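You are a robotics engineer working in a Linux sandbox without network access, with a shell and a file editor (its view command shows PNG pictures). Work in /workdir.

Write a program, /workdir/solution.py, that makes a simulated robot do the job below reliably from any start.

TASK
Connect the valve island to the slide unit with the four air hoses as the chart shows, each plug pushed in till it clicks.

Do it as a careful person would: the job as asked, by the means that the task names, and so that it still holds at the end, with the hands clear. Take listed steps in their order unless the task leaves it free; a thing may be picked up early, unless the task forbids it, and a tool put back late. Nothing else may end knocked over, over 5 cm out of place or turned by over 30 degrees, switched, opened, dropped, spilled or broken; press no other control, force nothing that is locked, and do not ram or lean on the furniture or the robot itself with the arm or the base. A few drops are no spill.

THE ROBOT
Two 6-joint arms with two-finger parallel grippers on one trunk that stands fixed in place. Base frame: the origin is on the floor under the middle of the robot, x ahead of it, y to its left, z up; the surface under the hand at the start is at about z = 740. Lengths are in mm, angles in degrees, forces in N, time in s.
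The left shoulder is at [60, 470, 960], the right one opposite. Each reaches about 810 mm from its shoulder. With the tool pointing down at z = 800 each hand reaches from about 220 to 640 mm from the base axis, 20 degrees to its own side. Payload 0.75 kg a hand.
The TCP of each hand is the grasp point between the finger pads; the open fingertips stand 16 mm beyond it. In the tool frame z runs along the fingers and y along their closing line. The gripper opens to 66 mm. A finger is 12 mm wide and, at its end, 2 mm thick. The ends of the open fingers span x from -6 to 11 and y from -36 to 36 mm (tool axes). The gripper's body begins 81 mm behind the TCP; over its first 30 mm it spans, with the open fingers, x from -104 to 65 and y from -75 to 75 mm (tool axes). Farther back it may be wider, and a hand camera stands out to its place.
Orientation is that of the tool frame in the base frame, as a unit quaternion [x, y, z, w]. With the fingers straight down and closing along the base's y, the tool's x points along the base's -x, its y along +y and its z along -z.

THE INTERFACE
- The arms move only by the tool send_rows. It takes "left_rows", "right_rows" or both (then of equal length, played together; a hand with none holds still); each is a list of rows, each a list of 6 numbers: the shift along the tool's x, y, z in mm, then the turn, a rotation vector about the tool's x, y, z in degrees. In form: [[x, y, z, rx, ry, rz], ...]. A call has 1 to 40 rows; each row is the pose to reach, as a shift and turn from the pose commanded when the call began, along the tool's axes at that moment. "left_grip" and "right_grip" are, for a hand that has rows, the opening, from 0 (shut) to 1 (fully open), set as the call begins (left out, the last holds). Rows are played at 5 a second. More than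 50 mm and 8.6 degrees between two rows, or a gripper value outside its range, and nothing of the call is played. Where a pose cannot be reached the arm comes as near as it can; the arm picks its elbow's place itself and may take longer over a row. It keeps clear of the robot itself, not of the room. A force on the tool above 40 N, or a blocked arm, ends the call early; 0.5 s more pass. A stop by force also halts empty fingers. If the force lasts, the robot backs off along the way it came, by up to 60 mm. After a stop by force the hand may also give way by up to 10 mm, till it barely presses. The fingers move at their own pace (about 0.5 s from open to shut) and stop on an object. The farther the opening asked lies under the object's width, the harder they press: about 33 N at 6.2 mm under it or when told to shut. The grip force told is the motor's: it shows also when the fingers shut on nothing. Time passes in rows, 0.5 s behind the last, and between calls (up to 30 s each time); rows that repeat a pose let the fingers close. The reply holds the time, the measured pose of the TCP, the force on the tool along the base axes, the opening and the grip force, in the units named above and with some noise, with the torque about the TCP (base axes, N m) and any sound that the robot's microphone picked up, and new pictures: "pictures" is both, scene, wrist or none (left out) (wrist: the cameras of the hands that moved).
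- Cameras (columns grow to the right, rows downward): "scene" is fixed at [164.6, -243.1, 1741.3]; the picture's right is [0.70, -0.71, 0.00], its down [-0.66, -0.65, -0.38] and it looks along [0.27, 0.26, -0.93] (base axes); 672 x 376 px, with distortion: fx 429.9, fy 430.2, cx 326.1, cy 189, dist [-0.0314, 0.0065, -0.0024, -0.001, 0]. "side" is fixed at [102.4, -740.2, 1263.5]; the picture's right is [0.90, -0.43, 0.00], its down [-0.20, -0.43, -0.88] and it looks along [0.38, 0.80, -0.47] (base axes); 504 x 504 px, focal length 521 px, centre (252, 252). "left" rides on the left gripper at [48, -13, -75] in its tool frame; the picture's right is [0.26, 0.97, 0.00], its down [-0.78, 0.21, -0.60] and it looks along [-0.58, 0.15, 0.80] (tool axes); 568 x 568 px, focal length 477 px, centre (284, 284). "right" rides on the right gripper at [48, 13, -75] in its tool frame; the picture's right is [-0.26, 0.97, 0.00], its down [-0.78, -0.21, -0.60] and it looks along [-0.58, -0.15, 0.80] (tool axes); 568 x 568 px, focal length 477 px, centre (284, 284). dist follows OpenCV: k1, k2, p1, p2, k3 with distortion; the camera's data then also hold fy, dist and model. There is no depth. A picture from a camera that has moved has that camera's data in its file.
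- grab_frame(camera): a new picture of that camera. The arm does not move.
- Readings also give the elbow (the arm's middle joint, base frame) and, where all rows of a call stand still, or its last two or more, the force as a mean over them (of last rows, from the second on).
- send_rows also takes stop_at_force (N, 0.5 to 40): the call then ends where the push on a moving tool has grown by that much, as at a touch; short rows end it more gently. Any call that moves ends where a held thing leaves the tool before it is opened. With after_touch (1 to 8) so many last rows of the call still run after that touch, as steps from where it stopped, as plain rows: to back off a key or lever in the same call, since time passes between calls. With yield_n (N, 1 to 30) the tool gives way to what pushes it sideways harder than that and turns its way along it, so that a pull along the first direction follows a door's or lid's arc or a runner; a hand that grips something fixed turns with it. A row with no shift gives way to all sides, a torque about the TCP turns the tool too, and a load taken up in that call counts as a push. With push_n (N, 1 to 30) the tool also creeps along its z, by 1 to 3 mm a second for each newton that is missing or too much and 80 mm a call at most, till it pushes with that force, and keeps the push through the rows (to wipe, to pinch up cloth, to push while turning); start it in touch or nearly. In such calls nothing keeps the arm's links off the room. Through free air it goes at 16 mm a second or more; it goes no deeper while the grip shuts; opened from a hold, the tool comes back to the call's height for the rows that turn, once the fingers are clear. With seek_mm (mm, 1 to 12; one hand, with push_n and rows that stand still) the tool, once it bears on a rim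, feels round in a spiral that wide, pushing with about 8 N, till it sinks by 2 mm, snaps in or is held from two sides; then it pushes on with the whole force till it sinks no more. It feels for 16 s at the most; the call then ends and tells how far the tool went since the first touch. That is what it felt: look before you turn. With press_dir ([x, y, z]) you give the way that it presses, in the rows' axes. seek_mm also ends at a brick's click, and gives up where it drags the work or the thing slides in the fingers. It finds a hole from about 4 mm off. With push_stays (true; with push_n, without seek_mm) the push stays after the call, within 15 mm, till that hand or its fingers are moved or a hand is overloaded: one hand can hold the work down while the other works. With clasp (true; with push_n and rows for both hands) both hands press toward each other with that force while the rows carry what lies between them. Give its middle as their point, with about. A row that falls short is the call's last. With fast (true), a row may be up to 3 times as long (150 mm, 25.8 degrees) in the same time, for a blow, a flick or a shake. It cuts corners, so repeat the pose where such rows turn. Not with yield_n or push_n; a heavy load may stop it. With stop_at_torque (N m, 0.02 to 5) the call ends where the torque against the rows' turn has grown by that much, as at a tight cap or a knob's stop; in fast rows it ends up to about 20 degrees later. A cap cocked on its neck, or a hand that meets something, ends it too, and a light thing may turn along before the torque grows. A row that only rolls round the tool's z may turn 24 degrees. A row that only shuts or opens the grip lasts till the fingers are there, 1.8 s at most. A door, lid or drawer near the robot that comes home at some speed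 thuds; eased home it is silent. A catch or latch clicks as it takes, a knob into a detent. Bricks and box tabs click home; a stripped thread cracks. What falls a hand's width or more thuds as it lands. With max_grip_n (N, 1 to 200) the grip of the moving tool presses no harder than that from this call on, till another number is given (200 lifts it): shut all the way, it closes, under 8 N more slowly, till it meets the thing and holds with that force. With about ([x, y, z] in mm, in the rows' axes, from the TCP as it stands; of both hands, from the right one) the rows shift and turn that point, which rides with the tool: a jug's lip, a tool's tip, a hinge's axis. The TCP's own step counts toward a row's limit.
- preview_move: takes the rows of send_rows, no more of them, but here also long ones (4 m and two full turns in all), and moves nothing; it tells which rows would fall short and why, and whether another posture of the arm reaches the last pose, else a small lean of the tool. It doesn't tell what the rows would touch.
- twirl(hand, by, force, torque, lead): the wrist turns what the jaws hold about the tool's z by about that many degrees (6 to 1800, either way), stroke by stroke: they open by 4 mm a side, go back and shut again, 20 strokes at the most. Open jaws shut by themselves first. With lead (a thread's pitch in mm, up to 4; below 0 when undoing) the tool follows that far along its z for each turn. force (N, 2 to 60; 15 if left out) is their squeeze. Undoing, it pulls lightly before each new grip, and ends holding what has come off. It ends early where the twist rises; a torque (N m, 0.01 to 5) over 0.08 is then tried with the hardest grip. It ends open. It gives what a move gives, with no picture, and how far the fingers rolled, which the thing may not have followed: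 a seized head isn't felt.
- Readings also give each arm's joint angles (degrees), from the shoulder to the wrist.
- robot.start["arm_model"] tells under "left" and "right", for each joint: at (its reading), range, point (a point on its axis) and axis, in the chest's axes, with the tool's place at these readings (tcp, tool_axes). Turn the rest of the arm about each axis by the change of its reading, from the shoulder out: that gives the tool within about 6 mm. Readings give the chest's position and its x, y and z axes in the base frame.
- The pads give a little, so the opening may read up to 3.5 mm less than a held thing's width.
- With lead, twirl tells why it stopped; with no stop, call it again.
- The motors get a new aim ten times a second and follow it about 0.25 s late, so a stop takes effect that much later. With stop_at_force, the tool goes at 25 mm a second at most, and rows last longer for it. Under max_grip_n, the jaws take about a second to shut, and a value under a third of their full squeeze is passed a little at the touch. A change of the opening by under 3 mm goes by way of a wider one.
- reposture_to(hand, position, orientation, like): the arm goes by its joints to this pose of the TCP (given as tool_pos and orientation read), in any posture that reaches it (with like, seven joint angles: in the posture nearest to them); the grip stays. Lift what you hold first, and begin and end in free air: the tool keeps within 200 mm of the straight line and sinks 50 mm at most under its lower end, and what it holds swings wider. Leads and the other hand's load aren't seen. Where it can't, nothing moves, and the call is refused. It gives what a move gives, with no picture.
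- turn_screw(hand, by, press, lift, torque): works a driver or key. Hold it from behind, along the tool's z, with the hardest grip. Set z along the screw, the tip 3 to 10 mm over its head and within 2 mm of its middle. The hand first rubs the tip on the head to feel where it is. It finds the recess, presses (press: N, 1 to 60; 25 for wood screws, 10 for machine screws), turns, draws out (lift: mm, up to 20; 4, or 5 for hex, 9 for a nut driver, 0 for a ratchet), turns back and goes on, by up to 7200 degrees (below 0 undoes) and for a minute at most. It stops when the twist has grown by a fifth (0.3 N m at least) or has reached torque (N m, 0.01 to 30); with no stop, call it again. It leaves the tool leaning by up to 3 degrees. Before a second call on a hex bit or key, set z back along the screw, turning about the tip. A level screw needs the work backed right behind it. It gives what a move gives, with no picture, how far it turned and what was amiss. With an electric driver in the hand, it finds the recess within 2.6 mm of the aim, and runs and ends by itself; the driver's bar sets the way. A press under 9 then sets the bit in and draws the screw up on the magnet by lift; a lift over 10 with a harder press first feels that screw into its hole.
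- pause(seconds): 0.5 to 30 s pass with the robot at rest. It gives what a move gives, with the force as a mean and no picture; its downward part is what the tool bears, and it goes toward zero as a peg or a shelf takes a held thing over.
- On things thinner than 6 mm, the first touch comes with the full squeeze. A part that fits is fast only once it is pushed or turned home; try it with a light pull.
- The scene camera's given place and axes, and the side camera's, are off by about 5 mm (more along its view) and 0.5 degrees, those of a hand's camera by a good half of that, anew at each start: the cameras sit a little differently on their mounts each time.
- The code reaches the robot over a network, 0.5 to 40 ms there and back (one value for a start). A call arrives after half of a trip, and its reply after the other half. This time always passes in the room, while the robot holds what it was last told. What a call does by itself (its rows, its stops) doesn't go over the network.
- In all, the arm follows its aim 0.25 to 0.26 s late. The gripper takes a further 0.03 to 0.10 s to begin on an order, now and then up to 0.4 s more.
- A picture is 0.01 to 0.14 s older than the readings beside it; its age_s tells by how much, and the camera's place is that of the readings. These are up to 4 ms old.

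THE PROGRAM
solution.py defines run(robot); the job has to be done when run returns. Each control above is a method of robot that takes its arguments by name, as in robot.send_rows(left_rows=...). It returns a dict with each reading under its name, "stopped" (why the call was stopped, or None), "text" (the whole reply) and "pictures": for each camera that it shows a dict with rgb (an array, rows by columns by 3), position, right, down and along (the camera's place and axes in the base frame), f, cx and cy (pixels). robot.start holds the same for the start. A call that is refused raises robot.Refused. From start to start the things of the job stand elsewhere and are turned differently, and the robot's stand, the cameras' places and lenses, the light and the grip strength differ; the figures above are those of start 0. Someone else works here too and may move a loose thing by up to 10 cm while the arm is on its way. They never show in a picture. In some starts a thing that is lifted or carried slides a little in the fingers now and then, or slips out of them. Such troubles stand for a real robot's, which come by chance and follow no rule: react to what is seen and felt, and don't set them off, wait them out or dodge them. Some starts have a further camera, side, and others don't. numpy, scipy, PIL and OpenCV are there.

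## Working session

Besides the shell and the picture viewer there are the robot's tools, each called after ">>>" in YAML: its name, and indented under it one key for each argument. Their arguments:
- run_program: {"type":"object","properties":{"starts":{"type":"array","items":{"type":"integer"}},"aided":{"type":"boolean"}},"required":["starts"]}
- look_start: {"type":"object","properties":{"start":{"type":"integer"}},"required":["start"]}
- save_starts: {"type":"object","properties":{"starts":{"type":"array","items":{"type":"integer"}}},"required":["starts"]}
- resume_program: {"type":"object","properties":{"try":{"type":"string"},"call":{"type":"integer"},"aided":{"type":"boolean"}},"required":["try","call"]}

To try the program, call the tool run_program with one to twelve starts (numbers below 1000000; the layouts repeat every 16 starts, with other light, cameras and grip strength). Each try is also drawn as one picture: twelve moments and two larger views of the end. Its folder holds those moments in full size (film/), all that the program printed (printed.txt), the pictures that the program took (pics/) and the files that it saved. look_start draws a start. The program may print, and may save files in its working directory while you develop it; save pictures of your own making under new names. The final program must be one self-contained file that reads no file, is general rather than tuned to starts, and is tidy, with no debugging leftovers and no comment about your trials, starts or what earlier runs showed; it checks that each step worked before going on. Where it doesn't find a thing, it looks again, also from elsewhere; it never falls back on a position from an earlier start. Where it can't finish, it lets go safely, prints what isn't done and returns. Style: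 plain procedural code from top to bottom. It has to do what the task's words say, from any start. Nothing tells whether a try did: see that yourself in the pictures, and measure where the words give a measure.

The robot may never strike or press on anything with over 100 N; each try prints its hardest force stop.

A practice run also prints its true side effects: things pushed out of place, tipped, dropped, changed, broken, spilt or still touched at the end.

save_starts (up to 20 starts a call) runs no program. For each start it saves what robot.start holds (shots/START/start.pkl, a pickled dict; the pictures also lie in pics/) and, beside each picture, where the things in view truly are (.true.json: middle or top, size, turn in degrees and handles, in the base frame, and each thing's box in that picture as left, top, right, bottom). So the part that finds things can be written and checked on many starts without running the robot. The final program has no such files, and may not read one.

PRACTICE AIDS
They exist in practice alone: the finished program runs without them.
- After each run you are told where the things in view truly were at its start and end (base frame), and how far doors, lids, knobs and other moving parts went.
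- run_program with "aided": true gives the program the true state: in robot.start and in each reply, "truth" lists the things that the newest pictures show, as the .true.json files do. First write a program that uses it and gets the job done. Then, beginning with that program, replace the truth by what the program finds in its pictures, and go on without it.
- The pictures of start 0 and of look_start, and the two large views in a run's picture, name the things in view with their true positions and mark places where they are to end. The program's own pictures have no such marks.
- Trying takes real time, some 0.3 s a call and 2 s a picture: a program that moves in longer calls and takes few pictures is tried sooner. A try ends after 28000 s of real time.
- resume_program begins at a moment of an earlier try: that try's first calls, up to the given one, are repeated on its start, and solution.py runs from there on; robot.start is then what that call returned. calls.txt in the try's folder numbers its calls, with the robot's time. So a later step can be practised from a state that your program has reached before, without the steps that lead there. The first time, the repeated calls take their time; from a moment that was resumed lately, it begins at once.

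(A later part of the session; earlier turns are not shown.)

```bash
cd /workdir && cat src/d_cal.py src/e_plug.py
```

```text
# ---------------------------------------------------------------- ports and calibration

# Likely size of each arm error: joint offsets, camera shift, camera turn and joint give.
ARM_SPREAD = [1.3, 0.5, 0.5, 2.5, 1.6, 2.2, 2.0, 2.0, 2.0, 0.3, 0.3, 0.3, 1e-3, 0.03, 0.08, 0.3, 0.3, 1e-3]


def snapshot(hand):
    """The hand camera's newest picture, white balanced, with where it was taken from."""
    reply = state["reply"]
    if hand not in (reply.get("pictures") or {}):
        reply = state["robot"].grab_frame(camera=hand)
    image = reply["pictures"][hand]["rgb"].astype(np.float32) + 4
    sample = image[::4, ::4].reshape(-1, 3)
    sample = sample[sample.max(1) < 250]
    sample = sample[sample.sum(1) >= np.percentile(sample.sum(1), 35)]
    image /= np.median(sample / sample.mean(1, keepdims=True), 0)
    return dict(hand=hand, image=image, q=arms[hand]["q"], pose=camera_pose(hand), opening=width_of(hand))


def to_pixels(hand, seen):
    """Picture coordinates (of pixel centres) of points given in the camera's frame."""
    return seen[..., :2] / np.maximum(seen[..., 2:], 1e-6) * arms[hand]["f"] + arms[hand]["centre"] - 0.5


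def project(view, points):
    place, axes = view["pose"]
    return to_pixels(view["hand"], (points - place) @ axes)


def on_level(view, pixels, z):
    """Where the rays through pixels meet the height z, and how deep in the view that is."""
    arm, (place, axes) = arms[view["hand"]], view["pose"]
    flat = (np.asarray(pixels, float) + 0.5 - arm["centre"]) / arm["f"]
    rays = np.concatenate([flat, np.ones(flat.shape[:-1] + (1,))], -1) @ axes.T
    depth = (z - place[2]) / np.minimum(rays[..., 2], -0.02)
    return place + rays * depth[..., None], depth


def sample(image, pixels):
    return map_coordinates(image, [pixels[..., 1], pixels[..., 0]], order=1, mode="nearest")


def find_rings(view):
    """Pixel centres and radii of whole brass rings with a dark hole."""
    log = np.log(cv2.GaussianBlur(view["image"], (0, 0), 0.8))
    warm, red = log[..., 0] - log[..., 2], log[..., 0] - log[..., 1]
    grey = view["image"][..., :2].mean(2)
    rings = []
    for level in (0.3, 0.2, 0.45, 0.12):
        mask = ((warm > level) & (red < 0.6 * warm + 0.05)).astype(np.uint8)
        for outline in cv2.findContours(mask, cv2.RETR_EXTERNAL, cv2.CHAIN_APPROX_NONE)[0]:
            m = cv2.moments(cv2.convexHull(outline))
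            if not 20 < len(outline) < 400 or m["m00"] < 30:
                continue
            centre = np.array([m["m10"], m["m01"]]) / m["m00"]
            spread, axes = np.linalg.eigh(np.array([[m["mu20"], m["mu11"]], [m["mu11"], m["mu02"]]]) / m["m00"])
            radii = 2 * np.sqrt(np.abs(spread)) + 0.4
            if radii[0] < 0.35 * radii[1] or radii[1] < 5 or any(np.linalg.norm(centre - c) < r for c, r in rings):
                continue
            centre = hole_centre(grey, warm, centre, axes * radii)
            if centre is not None:
                rings.append((centre, radii[1]))
    return rings


def hole_centre(grey, warm, centre, ellipse):
    """Middle of the dark hole inside a ring's ellipse, or None if it does not look like a port."""
    t = np.linspace(0, 2 * np.pi, 32, endpoint=False)
    spokes = np.c_[np.cos(t), np.sin(t)] @ ellipse.T
    waves = np.c_[np.ones(32), np.cos(t), np.sin(t), np.cos(2 * t), np.sin(2 * t)]
    brass, warmth = np.median(sample(grey, centre + 0.72 * spokes)), sample(warm, centre + 0.72 * spokes)
    stands_out = warmth - sample(warm, centre + 1.45 * spokes) > 0.4 * np.median(warmth)
    if (sample(grey, centre + 0.1 * spokes).mean() > 0.72 * brass or stands_out.mean() < 0.8
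            or warmth.min() < 0.4 * np.median(warmth)):
        return None
    steps, each = np.linspace(0, 0.72, 37), np.arange(32)
    for _ in range(3):
        profile = sample(grey, centre + steps[:, None, None] * spokes)
        level = (profile[:6].mean() + brass) / 2
        i = np.argmax(profile[3:] > level, 0) + 3
        inner, outer = profile[i - 1, each], profile[i, each]
        good = (outer > level) & (inner <= level)
        if good.sum() < 29:
            return None
        radius = (steps[i - 1] + 0.02 * (level - inner) / np.maximum(outer - inner, 1e-3))[good]
        shape = np.linalg.lstsq(waves[good], radius, rcond=None)[0]
        centre = centre + ellipse @ shape[1:3]
    is_round = np.std(waves[good] @ shape - radius) < 0.025 and np.hypot(*shape[3:]) < 0.09
    return centre if is_round and 0.27 < shape[0] < 0.58 else None


def all_ports(params=None):
    """Centres of the eight ports: the valve island's from left to right, then the slide unit's."""
    units = (state["params"] if params is None else params)[36:].reshape(2, 4)
    steps = (1.5 - np.arange(4))[:, None] * PORT_PITCH
    return np.vstack([u[:3] + steps * along(u[3] + 90) for u in units])


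def port_yaw(port):
    return state["params"][39 + 4 * (port // 4)]


def bench_z():
    return state["params"][38] - PORT_HEIGHT if state["units"][0] else BENCH_GUESS


def rows_of_four(view, rings):
    """Each run of four evenly spaced rings in the view: their places and pixels from left to right."""
    pixels = np.array([centre for centre, _ in rings]).reshape(-1, 2)
    places = on_level(view, pixels, BENCH_GUESS + PORT_HEIGHT)[0]
    rows = []
    for first in places:
        for last in places:
            if first[1] > last[1] and 0.8 < np.linalg.norm(last - first) / (3 * PORT_PITCH) < 1.2:
                gaps = np.linalg.norm(np.linspace(first, last, 4)[:, None] - places, axis=2)
                if gaps.min(1).max() < 6:
                    rows.append((places[gaps.argmin(1)], pixels[gaps.argmin(1)]))
    return rows


def add_view(view, ports, pixels):
    """Keeps ring sightings for the calibration, weighted for the small unknown error of each posture."""
    place, axes = view["pose"]
    seen = (all_ports()[ports] - place) @ axes
    nudged = [seen + 0.25 * e for e in np.eye(3)] + [seen @ turn(0.05 * e) for e in np.eye(3)]
    shared = np.array([(to_pixels(view["hand"], s) - to_pixels(view["hand"], seen)).ravel() for s in nudged])
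    noise = shared.T @ shared + 0.25 ** 2 * np.eye(2 * len(ports))
    state["views"].append(dict(hand=view["hand"], q=view["q"], ports=list(ports), pixels=np.array(pixels),
                               whiten=np.linalg.inv(np.linalg.cholesky(noise))))


def ring_misses(params):
    ports, misses = all_ports(params), []
    for hand in HANDS:
        views = [v for v in state["views"] if v["hand"] == hand]
        if views:
            for v, place, axes in zip(views, *camera_pose(hand, np.array([v["q"] for v in views]), params)):
                misses.append(v["whiten"] @ (to_pixels(hand, (ports[v["ports"]] - place) @ axes) - v["pixels"]).ravel())
    return np.concatenate(misses)


def calibrate(rounds=3):
    """Fits both arms' errors and both units' places to all ring sightings."""
    params = state["params"]
    spread = np.array(ARM_SPREAD * 2 + [1e3, 1e3, 4.0, 1e2] * 2)
    prior = np.zeros(44)
    prior[36:] = params[36:]
    prior[[38, 42]] = BENCH_GUESS + PORT_HEIGHT
    level = np.zeros(44)
    level[[38, 42]] = 10, -10
    for i in range(rounds):
        miss = ring_misses(params)
        J = np.array([(ring_misses(params + 1e-3 * e) - miss) / 1e-3 for e in np.eye(44)]).T
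        weight = 1 / (1 + (miss / 3) ** 2) if i > 0 else np.ones(len(miss))
        normal = J.T @ (weight[:, None] * J) + np.diag(spread ** -2.0) + np.outer(level, level)
        slope = J.T @ (weight * miss) + (params - prior) / spread ** 2 + level * (level @ params)
        params = params - np.linalg.solve(normal, slope)
    state["params"] = params


def use_rings(view):
    """Adds the view's ports to the calibration and returns them. Till the arm is studied, only whole rows count."""
    rings, matches = find_rings(view), {}
    if arms[view["hand"]]["studied"]:
        expected, (place, axes) = project(view, all_ports()), view["pose"]
        scale = arms[view["hand"]]["f"] / np.maximum((all_ports() - place) @ axes[:, 2], 1)
        for centre, radius in rings:
            off = np.linalg.norm(expected - centre, axis=1) / scale
            port = int(off.argmin())
            if off[port] < 8 and 0.7 < radius / scale[port] / RING_RADIUS < 1.4 and port not in state["plugged"]:
                matches[port] = centre
    else:
        for places, pixels in rows_of_four(view, rings):
            gaps = np.linalg.norm(all_ports().reshape(2, 4, 3).mean(1) - places.mean(0), axis=1)
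            if gaps.min() < 100:
                matches.update(zip(4 * gaps.argmin() + np.arange(4), pixels))
    if matches:
        add_view(view, list(matches), list(matches.values()))
        calibrate()
        view["pose"] = camera_pose(view["hand"], view["q"])
    return list(matches)


def aim_at(hand, target, distance, R):
    """Tool position from which the camera sees the target just clear of the fingertips."""
    place, axes = camera_mount(hand)
    return target - R @ (place + distance * axes @ unit(np.array([0.0, -0.27, 1.0])))


def fit_to_look(hand, p, R):
    return height_of(p, R, FULL_OPENING) > 55 and clearance(p, R, FULL_OPENING) > 25 and ease_of(hand, p, R) > 0.3


def look_at(hand, target, distance, attitudes):
    """A view of the target in the first of the attitudes (yaw, tilt, roll) that the arm can take, or None."""
    for yaw, tilt, roll in attitudes:
        R = attitude(yaw, tilt, roll)
        p = aim_at(hand, target, distance, R)
        if fit_to_look(hand, p, R):
            park(other(hand))
            if travel(hand, p, R, opening=FULL_OPENING, picture=True):
                return snapshot(hand)
    return None


def find_unit(hand):
    """Looks along the back of the bench for the unit on this hand's side."""
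    index = HANDS.index(hand)
    middle = all_ports()[:4].mean(0)[1] - 135 if index else -115
    for yaw, tilt in ((-20, 22), (-40, 30), (0, 30)):
        for x, y in ((520, 130), (520, 30), (520, 230), (520, -60), (600, 100), (440, 100), (520, 330)):
            target = np.array([x, middle + SIDE[hand] * y, BENCH_GUESS + PORT_HEIGHT])
            view = look_at(hand, target, 380, [(SIDE[hand] * yaw, tilt, 0)])
            rows = rows_of_four(view, find_rings(view)) if view else []
            rows = [row for row in rows if index == 0 or row[0][:, 1].mean() < middle]
            if rows:
                places, pixels = max(rows, key=lambda row: SIDE[hand] * row[0][0, 1])
                state["params"][36 + 4 * index:40 + 4 * index] = np.r_[places.mean(0), heading(places[0] - places[3]) - 90]
                state["units"][index] = True
                add_view(view, 4 * index + np.arange(4), pixels)
                calibrate()
                return True
    return False


def sight_of_ports(hand, p, R, ports):
    """Whether the camera would see all these ports whole and not too aslant, with the tool at the pose."""
    place, axes = camera_mount(hand)
    rays = all_ports()[ports] - (p + R @ place)
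    in_tool = rays @ R
    pixels = to_pixels(hand, in_tool @ axes)
    between_fingers = np.abs(place[1] + in_tool[:, 1] * (16 - place[2]) / in_tool[:, 2]) < 27
    past_fingers = place[0] + in_tool[:, 0] * (16 - place[2]) / in_tool[:, 2] > 14
    return bool((np.abs(pixels - arms[hand]["centre"]) < arms[hand]["centre"] - 30).all()
                and (between_fingers | past_fingers).all() and (unit(rays) @ along(port_yaw(ports[0])) > 0.45).all())


def study_unit(hand, index, count):
    """Views a unit's ports from postures as unlike as can be, which calibrates the arm and places the unit."""
    ports, chance, poses = 4 * index + np.arange(4), np.random.default_rng(index), []
    target = all_ports()[ports].mean(0)
    for distance, yaw, tilt, roll, shift in chance.uniform([190, -65, -5, -40, -50], [480, 40, 50, 35, 50], (2000, 5)):
        R = attitude(SIDE[hand] * yaw, tilt, SIDE[hand] * roll)
        p = aim_at(hand, target + shift * R[:, 1], distance, R)
        if len(poses) < 80 and p[0] < target[0] - 70 and sight_of_ports(hand, p, R, ports) and fit_to_look(hand, p, R):
            q = joints_for(hand, p, R)
            if abs(q[3]) < 65 and abs(q[5]) < 130:
                poses.append((q, distance, p, R))
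    tried, good = [view["q"] for view in state["views"] if view["hand"] == hand], 0
    park(other(hand))
    for _ in range(2 * count + 2 if poses else 0):
        q, _, p, R = max(poses, key=lambda pose: np.linalg.norm(
            (np.array(tried) - pose[0]) * [1.5, 1, 1, 1, 1, 0.7], axis=1).min() / pose[1])
        tried.append(q)
        if travel(hand, p, R, opening=FULL_OPENING, picture=True) and use_rings(snapshot(hand)):
            good += 1
        if good == count:
            break
    return good


def survey_units():
    """Finds both units and calibrates both arms on their ports."""
    for hand in HANDS:
        anchor(hand)
    park("right")
    if not (find_unit("left") and study_unit("left", 0, 7) >= 3 and find_unit("right") and study_unit("right", 1, 7) >= 3):
        return False
    study_unit("right", 0, 2)
    study_unit("left", 1, 2)
    for hand in HANDS:
        arms[hand]["studied"] = True
    return True


# ---------------------------------------------------------------- plugs

# A plug is a coloured hexagon with a brass stem in front and a brass ferrule behind. Its frame has
# its origin in the hexagon's middle, x toward the stem and z across two flats.
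HEX_HALF, HEX_FLAT, HEX_CORNER = 13.0, 6.5, 7.5
STEM_RADIUS, STEM_TIP = 3.0, 25.0
HUES = {"red": (357, 16), "yellow": (55, 13), "green": (155, 22), "blue": (203, 21)}
# How uncertain the pose of a lying plug is beforehand: shifts along and turns about its axes.
ON_BENCH = (5.0, 5.0, 0.4, 4.0, 2.0, 12.0)
# How far (pixels) the outline is sought in each round of a fit.
NEAR_SEARCH, WIDE_SEARCH = (10, 6, 4, 2.5, 2, 2), (18, 12, 8, 5, 3, 2, 2)


def colour_masks(image):
    hue, saturation, value = cv2.split(cv2.cvtColor(cv2.GaussianBlur(image, (0, 0), 0.8), cv2.COLOR_RGB2HSV))
    vivid = (saturation > 0.27) & (saturation * value > 14)
    masks = {name: vivid & (np.abs((hue - middle + 180) % 360 - 180) < width) for name, (middle, width) in HUES.items()}
    masks["brass"] = (np.abs(hue - 38) < 16) & (saturation > 0.17) & (saturation * value > 6)
    return masks


def past_fingers(view):
    """Which pixels the hand's own fingers leave free."""
    (place, axes), free = camera_mount(view["hand"]), np.ones(view["image"].shape[:2], np.uint8)
    for part in finger_parts(view["opening"]):
        corners = np.array([(x, y, side[4]) for side in part for x in side[:2] for y in side[2:4]])
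        pixels = to_pixels(view["hand"], (corners - place) @ axes).clip(-9000, 9000).astype(np.int32)
        cv2.fillConvexPoly(free, cv2.convexHull(pixels), 0)
    return cv2.erode(free, np.ones((9, 9), np.uint8)) > 0


def bench_map(view, centre, half):
    """The view's colour masks as seen from above at the plugs' height, 1 mm to a cell, and the first cell's place."""
    corner = np.r_[centre[:2] - half, bench_z() + HEX_FLAT]
    cells = np.stack(np.meshgrid(np.arange(2 * half + 1), np.arange(2 * half + 1), [0], indexing="ij"), -1)[:, :, 0]
    pixels = project(view, corner + cells).astype(np.float32)
    masks = colour_masks(view["image"])
    masks["seen"] = past_fingers(view)
    return {name: cv2.remap(mask.astype(np.float32), pixels, None, cv2.INTER_LINEAR) for name, mask in masks.items()}, corner


def strip(cells, middle, direction, lengthwise, across):
    """The cells of a map in a rectangle along a direction."""
    u, v = np.meshgrid(np.arange(*lengthwise), np.arange(*across), indexing="ij")
    points = middle + u[..., None] * direction + v[..., None] * [-direction[1], direction[0]]
    return sample(cells, points[..., ::-1])


def find_plugs(view, reach=330):
    """Colour, rough place and heading of each whole plug that lies on the bench in the view."""
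    maps, corner = bench_map(view, on_level(view, arms[view["hand"]]["centre"] - [0, 130], bench_z())[0], reach)
    plugs = []
    for colour in HUES:
        solid = cv2.morphologyEx((maps[colour] > 0.5).astype(np.uint8), cv2.MORPH_CLOSE, np.ones((3, 3), np.uint8))
        solid = cv2.morphologyEx(solid, cv2.MORPH_OPEN, cv2.getStructuringElement(cv2.MORPH_ELLIPSE, (11, 11)))
        count, labels = cv2.connectedComponents(solid)
        for label in range(1, count):
            cells = np.argwhere(labels == label)
            middle = cells.mean(0)
            spread, axes = np.linalg.eigh(np.cov(cells.T))
            width, length = np.sqrt(12 * spread)
            if not (10 < width < 23 and 20 < length < 46 and length > 1.25 * width):
                continue
            if strip(maps["seen"], middle, axes[:, 1], (-36, 37), (-8, 9)).min() < 0.5:
                continue
            ends = []
            for direction in (axes[:, 1], -axes[:, 1]):
                hose = strip(maps[colour], middle, -direction, (31, 48), (-12, 13)).sum(1).clip(0, 4).mean() / 4
                brass = strip(np.maximum(maps["brass"], maps[colour]), middle, -direction, (17, 23), (-6, 7)).mean()
                ends.append((hose + brass, direction))
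            direction, place = max(ends, key=lambda end: end[0])[1], corner + np.r_[middle, 0]
            if strip(maps["brass"], middle, direction, (-28, 29), (-6, 7)).sum() > 25 and not behind_port(view, place):
                place, axes, quality = fit_plug(view, colour, place, facing(heading(direction)), ON_BENCH)
                if quality > 0.5:
                    plugs.append(dict(colour=colour, place=place, axes=axes, quality=quality))
    return plugs


def behind_port(view, place):
    """Whether a plug in a port stands on the line of sight to this place."""
    sight = unit(place - view["pose"][0])
    return any(np.linalg.norm(np.cross(all_ports()[port] - HEX_HALF * along(port_yaw(port)) - place, sight)) < 11
               for port in state["plugged"])


def outline(eye):
    """Points on the hexagon's outline as seen from eye, and the way their edges run, all in the plug's frame."""
    angles = np.radians(60 * np.arange(7))
    rim = HEX_CORNER * np.c_[np.zeros(7), np.cos(angles), np.sin(angles)]
    shown = unit(rim[:-1] + rim[1:]) @ eye > HEX_FLAT
    end, edges = np.array([HEX_HALF, 0.0, 0.0]), []
    for i in range(6):
        if shown[i] != shown[i - 1]:
            edges.append((rim[i] - end, rim[i] + end, 12))
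        edges += [(rim[i] + way * end, rim[i + 1] + way * end, 4) for way in (1, -1) if shown[i] != (way * eye[0] > HEX_HALF)]
    points = np.vstack([a + (np.arange(n)[:, None] + 0.8) / (n + 0.6) * (b - a) for a, b, n in edges])
    runs = np.vstack([np.tile(unit(b - a), (n, 1)) for a, b, n in edges])
    sight = points[:, None] + unit(eye - points)[:, None] * np.arange(1, 30)[:, None]
    radius = np.where(sight[..., 0] > 0, 3.8, np.interp(sight[..., 0], [-23, -18], [3.8, 6.3]))
    hidden = (np.abs(sight[..., 0]) > HEX_HALF) & (np.linalg.norm(sight[..., 1:], axis=2) < radius)
    return points[~hidden.any(1)], runs[~hidden.any(1)]


def tint(image, colour):
    """How much of the colour each pixel has, apart from its grey."""
    hue = np.radians(HUES[colour][0] + (20 if colour == "yellow" else 0))
    return image @ np.cos(hue - np.radians([0, 120, 240])).astype(np.float32)


def edge_offsets(tinted, pixels, normals, reach):
    """How far along each normal the colour ends, and how much of it there is to end."""
    steps = np.arange(-reach - 3, reach + 3.01, 0.5)
    profile = sample(tinted, pixels[:, None] + steps[:, None] * normals[:, None])
    inside, outside = profile[:, :-12], profile[:, 12:]
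    drop = (profile[:, 4:-8] - profile[:, 8:-4]) * (outside < 0.6 * inside)
    best, each = drop.argmax(1), np.arange(len(pixels))
    window = profile[each[:, None], best[:, None] + np.arange(13)]
    high, low = window[:, :3].mean(1), window[:, -3:].mean(1)
    filled = ((window - low[:, None]) / np.maximum(high - low, 1e-3)[:, None]).clip(0, 1).mean(1)
    return steps[best + 6] + 6.5 * (filled - 0.5), (high - low) * (drop[each, best] > 0)


def fit_plug(view, colour, place, axes, spread, reaches=NEAR_SEARCH):
    """Fits the plug's pose to its outline, from a guess that is uncertain by spread (shifts and turns in its frame).

    Returns the pose and the share of the outline that was found where it should be.
    """
    tinted, eye = tint(cv2.GaussianBlur(view["image"], (0, 0), 0.7), colour), view["pose"][0]
    change = np.zeros(6)

    def pixels_at(points, change):
        return project(view, place + (change[:3] + points @ turn(change[3:]).T) @ axes.T)

    for reach in reaches:
        points, runs = outline(turn(change[3:]).T @ ((eye - place) @ axes - change[:3]))
        pixels = pixels_at(points, change)
        normals = unit(pixels_at(points + runs, change) - pixels)[:, ::-1] * [1, -1]
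        normals *= np.sign(((pixels - pixels.mean(0)) * normals).sum(1))[:, None]
        offsets, strength = edge_offsets(tinted, pixels, normals, reach)
        usable = (strength > max(0.25 * np.percentile(strength, 75), 6)) & (np.abs(pixels - 283.5) < 281).all(1)
        J = np.array([((pixels_at(points, change + 0.01 * e) - pixels) * normals).sum(1) / 0.01 for e in np.eye(6)]).T
        step = np.zeros(6)
        for scale in (reach, reach / 2, reach / 3, reach / 3):
            weight = usable / (1 + ((offsets - J @ step) / scale) ** 2) ** 2 / max(1.0, reach / 2) ** 2
            step = np.linalg.solve(J.T @ (weight[:, None] * J) + np.diag(np.array(spread) ** -2.0),
                                   J.T @ (weight * offsets) - change / np.square(spread))
        change += step
    found = usable & (np.abs(offsets - J @ step) < 1.2)
    view["debug"] = (pixels, normals, offsets, usable, found)
    return place + axes @ change[:3], axes @ turn(change[3:]), found.mean()
```

```bash
cd /workdir && cat src/f_scan.py src/f_tool.py src/g_pick.py
```

```text
# ---------------------------------------------------------------- finding the loose plugs

def note_plugs(view):
    """Keeps the plugs that a view shows, in place of the nearest earlier sightings, and returns them."""
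    found = find_plugs(view)
    for plug in found:
        same = [p for p in loose(plug["colour"]) if not any(p is new for new in found)]
        nearest = min(same, key=lambda p: np.linalg.norm(p["place"] - plug["place"]), default=None)
        if nearest and np.linalg.norm(nearest["place"] - plug["place"]) < 200:
            forget(nearest)
        state["plugs"].append(plug)
    return found


def forget(plug):
    state["plugs"] = [p for p in state["plugs"] if p is not plug]


def loose(colour):
    return [plug for plug in state["plugs"] if plug["colour"] == colour]


def look_down(target, distance, yaw=0.0):
    """A view from above by whichever arm can take it, the nearer one first."""
    for hand in sorted(HANDS, key=lambda hand: -SIDE[hand] * (target[1] - all_ports()[:, 1].mean())):
        attitudes = [(yaw - SIDE[hand] * swing, tilt, -SIDE[hand] * roll)
                     for tilt, swing, roll in ((-15, 0, 0), (-5, 0, 0), (-5, 20, 10), (5, 30, 10), (15, 45, 10))]
        view = look_at(hand, target, distance, attitudes)
        if view:
            return view
    return None


def bench_spots(ahead=-170):
    middle = all_ports().mean(0)
    return [np.array([middle[0] + ahead, middle[1] + y, bench_z()]) for y in (400, 280, 160, 0, -140, -260, -380)]


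def scan_bench():
    for spot in bench_spots():
        view = look_down(spot, 400)
        if view:
            note_plugs(view)


def last_seen(colour, port):
    """The latest sighting of the loose plug that is meant for this port, or None."""
    return max(loose(colour), key=lambda plug: plug["place"][1] * (1 if port < 4 else -1), default=None)


def locate(colour, port):
    """A fresh sighting of a loose plug of this colour: first where the one for this port lay, then all over the bench."""
    last = last_seen(colour, port)
    near = last["place"] if last else all_ports()[port]
    looks = [(near, 330)] if last else []
    for ahead, distance in ((-170, 400), (-60, 330), (-260, 330)):
        looks += [(spot, distance) for spot in sorted(bench_spots(ahead), key=lambda spot: abs(spot[1] - near[1]))]
    forget(last)
    for spot, distance in looks:
        view = look_down(spot, distance)
        found = [plug for plug in note_plugs(view) if plug["colour"] == colour] if view else []
        P('locate',colour,spot,view and view['name'],[(p['place'],round(heading(p['axes'][:,0])),round(p['quality'],2)) for p in found])
        if found:
            return min(found, key=lambda plug: np.linalg.norm(plug["place"] - near))
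    return None


# ---------------------------------------------------------------- seeing the plug in the hand

# A hold is the plug's pose in the tool frame. Changes of it are shifts along and turns about the plug's axes.
HOLD_SPREAD = np.array([2.5, 0.5, 0.8, 1e3, 4.0, 2.0])
HOLD_GRID = np.array(list(product(np.arange(-7, 7.1, 1.4), [0], range(-3, 4), (-15, 0, 15, 30), range(-15, 16, 3), (-3, 0, 3))))
# Rims that show as arcs: place along the plug, radius, half of the arc, and number of points.
ARCS = ((-22.0, 3.0, 60, 5), (-13.6, 5.2, 90, 9), (24.7, 2.9, 50, 5))


def upright(axis):
    """Plug axes in the tool frame for a plug along this axis: y across the fingers and z toward the wrist."""
    across = -np.sign(axis[0]) * unit(np.array([0.0, 1.0, 0.0]) - axis[1] * axis)
    return np.array([axis, across, np.cross(axis, across)]).T


def edge_maps(image):
    """For twelve directions: how clearly each pixel lies on an edge across that direction (0 to 1)."""
    log, (u, v), maps = np.log(image + 25), np.meshgrid(np.arange(-8, 9), np.arange(-8, 9)), []
    for angle in np.radians(15 * np.arange(12)):
        across, lengthwise = u * np.cos(angle) + v * np.sin(angle), v * np.cos(angle) - u * np.sin(angle)
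        kernel = across * np.exp(-(across / 0.9) ** 2 / 2 - (lengthwise / 2.5) ** 2 / 2)
        slope = np.linalg.norm(cv2.filter2D(log, -1, (kernel / (kernel * across).sum()).astype(np.float32)), axis=2)
        maps.append(slope / (slope + 0.05))
    return np.array(maps)


@lru_cache(maxsize=None)
def plug_edges():
    """Points and their edges' directions on the hexagon and on the arcs, and the two faces at each hexagon point."""
    angles, end = np.radians(60 * np.arange(7)), np.array([HEX_HALF - 0.25, 0.0, 0.0])
    rim, hexagon, faces, arcs = (HEX_CORNER - 0.1) * np.c_[np.zeros(7), np.cos(angles), np.sin(angles)], [], [], []
    for i in range(6):
        for a, b, count, beside in ((rim[i] - end, rim[i] + end, 6, i - 1), (rim[i] + end, rim[i + 1] + end, 3, i),
                                    (rim[i] - end, rim[i + 1] - end, 3, i)):
            hexagon += [(a + (k + 0.5) / count * (b - a), unit(b - a)) for k in range(count)]
            faces += [(i, beside)] * count
    for x, radius, half, count in ARCS:
        for t in np.radians(np.linspace(-half, half, count)):
            arcs.append(((x, radius * np.sin(t), radius * np.cos(t)), (0, np.cos(t), -np.sin(t))))
    return np.array(hexagon), np.array(arcs), np.array(faces), unit(rim[:-1] + rim[1:])


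def hold_scores(hand, maps, hold, changes):
    """How well the picture's edges bear out each change of a hold."""
    (hexagon, arcs, faces, normals), (eye, camera) = plug_edges(), camera_mount(hand)
    spun = hold[1] @ Rotation.from_euler("ZYX", changes[:, :2:-1], degrees=True).as_matrix()
    unspun = hold[1] @ Rotation.from_euler("ZY", changes[:, :3:-1], degrees=True).as_matrix()
    centres = hold[0] + changes[:, :3] @ hold[1].T - eye
    shown = ((-np.einsum("nij,ni->nj", spun, centres) @ normals.T - HEX_FLAT) / 20).clip(0, 1)
    scores = -0.5 * np.log1p((changes / HOLD_SPREAD) ** 2).sum(1)
    for axes, edges, weights in ((spun, hexagon, shown[:, faces].max(2)), (unspun, arcs, 1.0)):
        turned = np.swapaxes(axes, 1, 2) @ camera
        seen = edges[:, 0] @ turned + (centres @ camera)[:, None]
        pixels = to_pixels(hand, seen)
        run = to_pixels(hand, seen + edges[:, 1] @ turned) - pixels
        direction = np.round(np.degrees(np.arctan2(run[..., 0], -run[..., 1])) / 15) % 12
        found = map_coordinates(maps, [direction, pixels[..., 1], pixels[..., 0]], order=1, mode="nearest")
        scores += (weights * (found - 0.25)).sum(1)
    return scores


def see_hold(view, hold):
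    """The hold as a view shows it, sought round an earlier one; None if the plug cannot be made out."""
    hand, maps, chance = view["hand"], edge_maps(view["image"][:440]), np.random.default_rng(0)
    soft, sharp = gaussian_filter(maps, (0, 2, 2)), gaussian_filter(maps, (0, 0.6, 0.6))
    for _ in range(2):
        hold = hold[0] * [1, 0, 1], upright(unit(hold[1][:, 0] * [1, 0, 1]))
        changes = HOLD_GRID[np.argsort(-hold_scores(hand, soft, hold, HOLD_GRID))[:16]]
        for size in np.geomspace(1, 0.12, 14):
            trials = changes + size * chance.normal(size=(60, 1, 6)) * [0.8, 0.25, 0.4, 4, 1.5, 1.2]
            trials[0] = changes
            scores = hold_scores(hand, soft if size > 0.6 else sharp, hold, trials.reshape(-1, 6)).reshape(60, -1)
            changes = trials[scores.argmax(0), np.arange(16)]
        change = changes[scores.max(0).argmax()]
        hold = hold[0] + hold[1] @ change[:3], hold[1] @ Rotation.from_euler("ZY", change[:3:-1], degrees=True).as_matrix()
        P(' hold',view['name'],hold[0],'tilt',np.degrees(np.arcsin(hold[1][2,0])),'tip',hold[0]+25*hold[1][:,0],'w',view['opening'],'change',change,'score',scores.max())
        if scores.max() > 17 and (np.abs(change) < 2.5 * HOLD_SPREAD).all():
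            break
    return hold if scores.max() > 14 else None


# ---------------------------------------------------------------- picking up and putting down

# How far beyond the TCP a plug lies in a good hold.
HOLD_DEPTH = 12.3
# Tilts of the fingers toward the stem, and twists of the hand about its fingers.
SEATING_GRASPS, OTHER_GRASPS = ((20, 25, 30, 35, 40), (0,)), ((-20, -10, 0, 10, 20, 30, 40), (0, 180))
HELD_WIDTH = (11.0, 15.2)


def pose_for(hold, place, yaw, roll):
    """Tool pose that has the held plug level at a place and heading, with the hand rolled about the plug."""
    R = facing(yaw) @ turn([roll, 0.0, 0.0]) @ upright(hold[1][:, 0]).T
    return place - R @ hold[0], R


def seat_plan(hand, port, hold):
    """The merit and the roll of the best way to seat a held plug in a port; the merit is below 0 if there is none."""
    forward, plans = along(port_yaw(port)), [(-1.0, 0.0)]
    for roll in -SIDE[hand] * np.array([0, 10, 20, 30]):
        p, R = pose_for(hold, all_ports()[port] - HEX_HALF * forward, port_yaw(port), roll)
        ease = min(ease_of(hand, p + 3 * forward, R), ease_of(hand, p - 50 * forward, R))
        room = clearance(p, R, 18, but=port) if ease > 0.05 else -1
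        if room > 0:
            plans.append((2 + min(ease, 1) + min(room, 3) / 6 - abs(roll) / 60, roll))
    return max(plans)


def grasp_pose(plug, plan):
    """Tool pose with a lying plug between the fingertips and the lower fingertip on the bench."""
    R = attitude(heading(plug["axes"][:, 0]), plan["tilt"], plan["roll"]) @ facing(plan["twist"])
    depth = height_of(plug["place"], R, plan["opening"]) / R[2, 2]
    return plug["place"] - max(depth, HOLD_DEPTH - 1.5) * R[:, 2], R


def plan_pick(plug, port=None):
    """The best way to take a plug: so that it can be seated in the port or, with no port, just to move it."""
    plans = []
    for hand, tilt, twist in product(HANDS, *(SEATING_GRASPS if port is not None else OTHER_GRASPS)):
        seat = 1 if port is None else seat_plan(hand, port, (np.array([0, 0, HOLD_DEPTH]), attitude(0, tilt).T))[0]
        for roll in (0, 10, -10, 20, -20) + ((25, -25, 30, -30, 35, -35, 40, -40) if port is None else ()):
            plan = dict(hand=hand, tilt=tilt, twist=twist, roll=roll, opening=21.0 if abs(roll) < 15 else 18.0)
            p, R = grasp_pose(plug, plan)
            ease = min(ease_of(hand, p, R), ease_of(hand, p - 45 * R[:, 2], R)) if seat > 0 else -1
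            room = clearance(p, R, plan["opening"]) if ease > 0.05 else -1
            if room > 2:
                plan["merit"] = seat + min(ease, 1) + min(room, 10) / 10 - abs(roll) / 20 - abs(tilt - 26) / 30 - twist / 500
                plans.append(plan)
                if ease > 1 and room > 10:
                    break
    return max(plans, key=lambda plan: plan["merit"], default=None)


def holding(hand):
    return HELD_WIDTH[0] < width_of(hand) < HELD_WIDTH[1] and state["reply"][hand + "_grip_force"] > 5


def back_away(hand, distance=45.0):
    p, R = true_pose(hand)
    move(hand, p - distance * R[:, 2], R, 80)
    if arms[hand]["adrift"]:
        anchor(hand)


def let_go(hand, opening=22.0):
    grip(hand, opening)
    back_away(hand)


def touch_down(hand, p, R):
    """Lowers the fingertips till they bear lightly on the bench, which is expected with the tool at the pose."""
    for height in (3.0, 0.5, -1.5, -3.5, -5.5, -7.5):
        goal = p + height * UP
        if not move(hand, goal, R, 40):
            return False
        short, force = true_pose(hand)[0][2] - goal[2], state["reply"][hand + "_contact_force"][2]
        if short + force / 5 > 2:
            P(' down',height,short,force)
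            return True
    return False


def pick(plug, plan):
    """Takes a plug by its hexagon and lifts it. Returns the hold, or None with the hand empty."""
    hand, opening = plan["hand"], plan["opening"]
    park(other(hand))
    for height, wider, spread in ((45, 8, ON_BENCH), (20, 0, (2.0, 2.0, 0.3, 4.0, 2.0, 4.0))):
        p, R = grasp_pose(plug, plan)
        if not travel(hand, p - height * R[:, 2], R, opening=opening + wider, picture=True):
            P('no way to hover')
            return None
        view = snapshot(hand)
        place, axes, quality = fit_plug(view, plug["colour"], plug["place"], plug["axes"], spread, WIDE_SEARCH)
        P('hover',view['name'],place-plug['place'],place[2]-bench_z(),turn_between(plug['axes'],axes),quality)
        if quality < 0.4:
            back_away(hand, 50 - height)
            return None
        plug.update(place=place, axes=axes)
    p, R = grasp_pose(plug, plan)
    if clearance(p, R, opening) < 0 or not touch_down(hand, p, R):
        P('no touch',clearance(p, R, opening))
        back_away(hand)
        return None
    landed = true_pose(hand)[0]
    P('landed',landed-p,'height',height_of(*true_pose(hand),opening))
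    move(hand, landed - abs(plan["roll"]) / 15 * UP, R, 40)
    grip(hand, 0, picture=True)
    p, R = true_pose(hand)
    place = (plug["place"] + np.clip(landed[2] - grasp_pose(plug, plan)[0][2], -8, 1.5) * UP - p) @ R
    P('gripped',width_of(hand),place)
    hold = holding(hand) and see_hold(snapshot(hand), (place, R.T @ plug["axes"]))
    if not hold:
        let_go(hand, opening + 3)
        return None
    back_away(hand)
    return hold


def spots_for(plug, port):
    """Clear places and headings on the bench for a plug to lie in, the handiest first."""
    middle, yaw = all_ports().mean(0), heading(plug["axes"][:, 0])
    others = [p["place"] for p in state["plugs"] if p is not plug]
    anchors = [all_ports()[p] for p, colour in state["plugged"].items() if colour == plug["colour"]]
    spots = []
    for ahead, aside, swing in product(range(110, 260, 35), range(-300, 301, 50), range(-90, 91, 30)):
        place = np.array([middle[0] - ahead, plug["place"][1] + aside, bench_z() + HEX_FLAT])
        if (place[0] > 260 and all(np.linalg.norm(place - p) > 55 for p in others)
                and all(np.linalg.norm(place - p) < 520 for p in anchors)):
            cost = np.linalg.norm(place - plug["place"]) + 1.5 * abs(swing) + 0.3 * abs(place[1] - all_ports()[port][1])
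            spots.append((cost + 100 * sum(shadow(p, place) for p in state["plugged"]), place, yaw + swing))
    return [spot[1:] for spot in sorted(spots, key=lambda spot: spot[0])]


def shadow(port, place):
    """How much a plug in this port and its hose would be in the way of taking one that lies at the place."""
    middle, mouth = all_ports().mean(0), all_ports()[port]
    outward = (place[1] - mouth[1]) * np.sign(mouth[1] - middle[1])
    if mouth[0] - place[0] < 130 and abs(outward) < 70:
        return 3
    return int(-abs(mouth[1] - middle[1]) < outward < 30)


def put_down(hand, plug, hold, port):
    """Lays the held plug where it can be taken for its port even if the hose swings it round, and lets go."""
    p, R = true_pose(hand)
    plug.update(place=p + R @ hold[0], axes=R @ hold[1])
    tries = 0
    for place, yaw in spots_for(plug, port) if holding(hand) else []:
        p, R = pose_for(hold, place, yaw, 0)
        p = p + max(0.5, 0.5 - height_of(p, R, 14)) * UP
        if min(ease_of(hand, p, R), ease_of(hand, p + 40 * UP, R)) > 0.2 and clearance(p, R, 24) > 15:
            tries += 1
            swings = (0,) if tries > 150 else (35, -35, 0)
            if all(plan_pick(dict(place=place + 10 * along(yaw + swing), axes=facing(yaw + swing)), port) for swing in swings):
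                P('put down',place,yaw,tries)
                if travel(hand, p + 40 * UP, R, 120, laden=True) or not holding(hand):
                    break
    p, R = true_pose(hand)
    plug.update(place=p + R @ hold[0], axes=R @ hold[1])
    drop = min(height_of(p, R, 14), plug["place"][2] - bench_z() - HEX_CORNER) - 1
    if holding(hand) and clearance(p - drop * UP, R, 24) > 0:
        move(hand, p - drop * UP, R, 60)
    let_go(hand, 24)
    plug["place"][2] = bench_z() + HEX_FLAT
```

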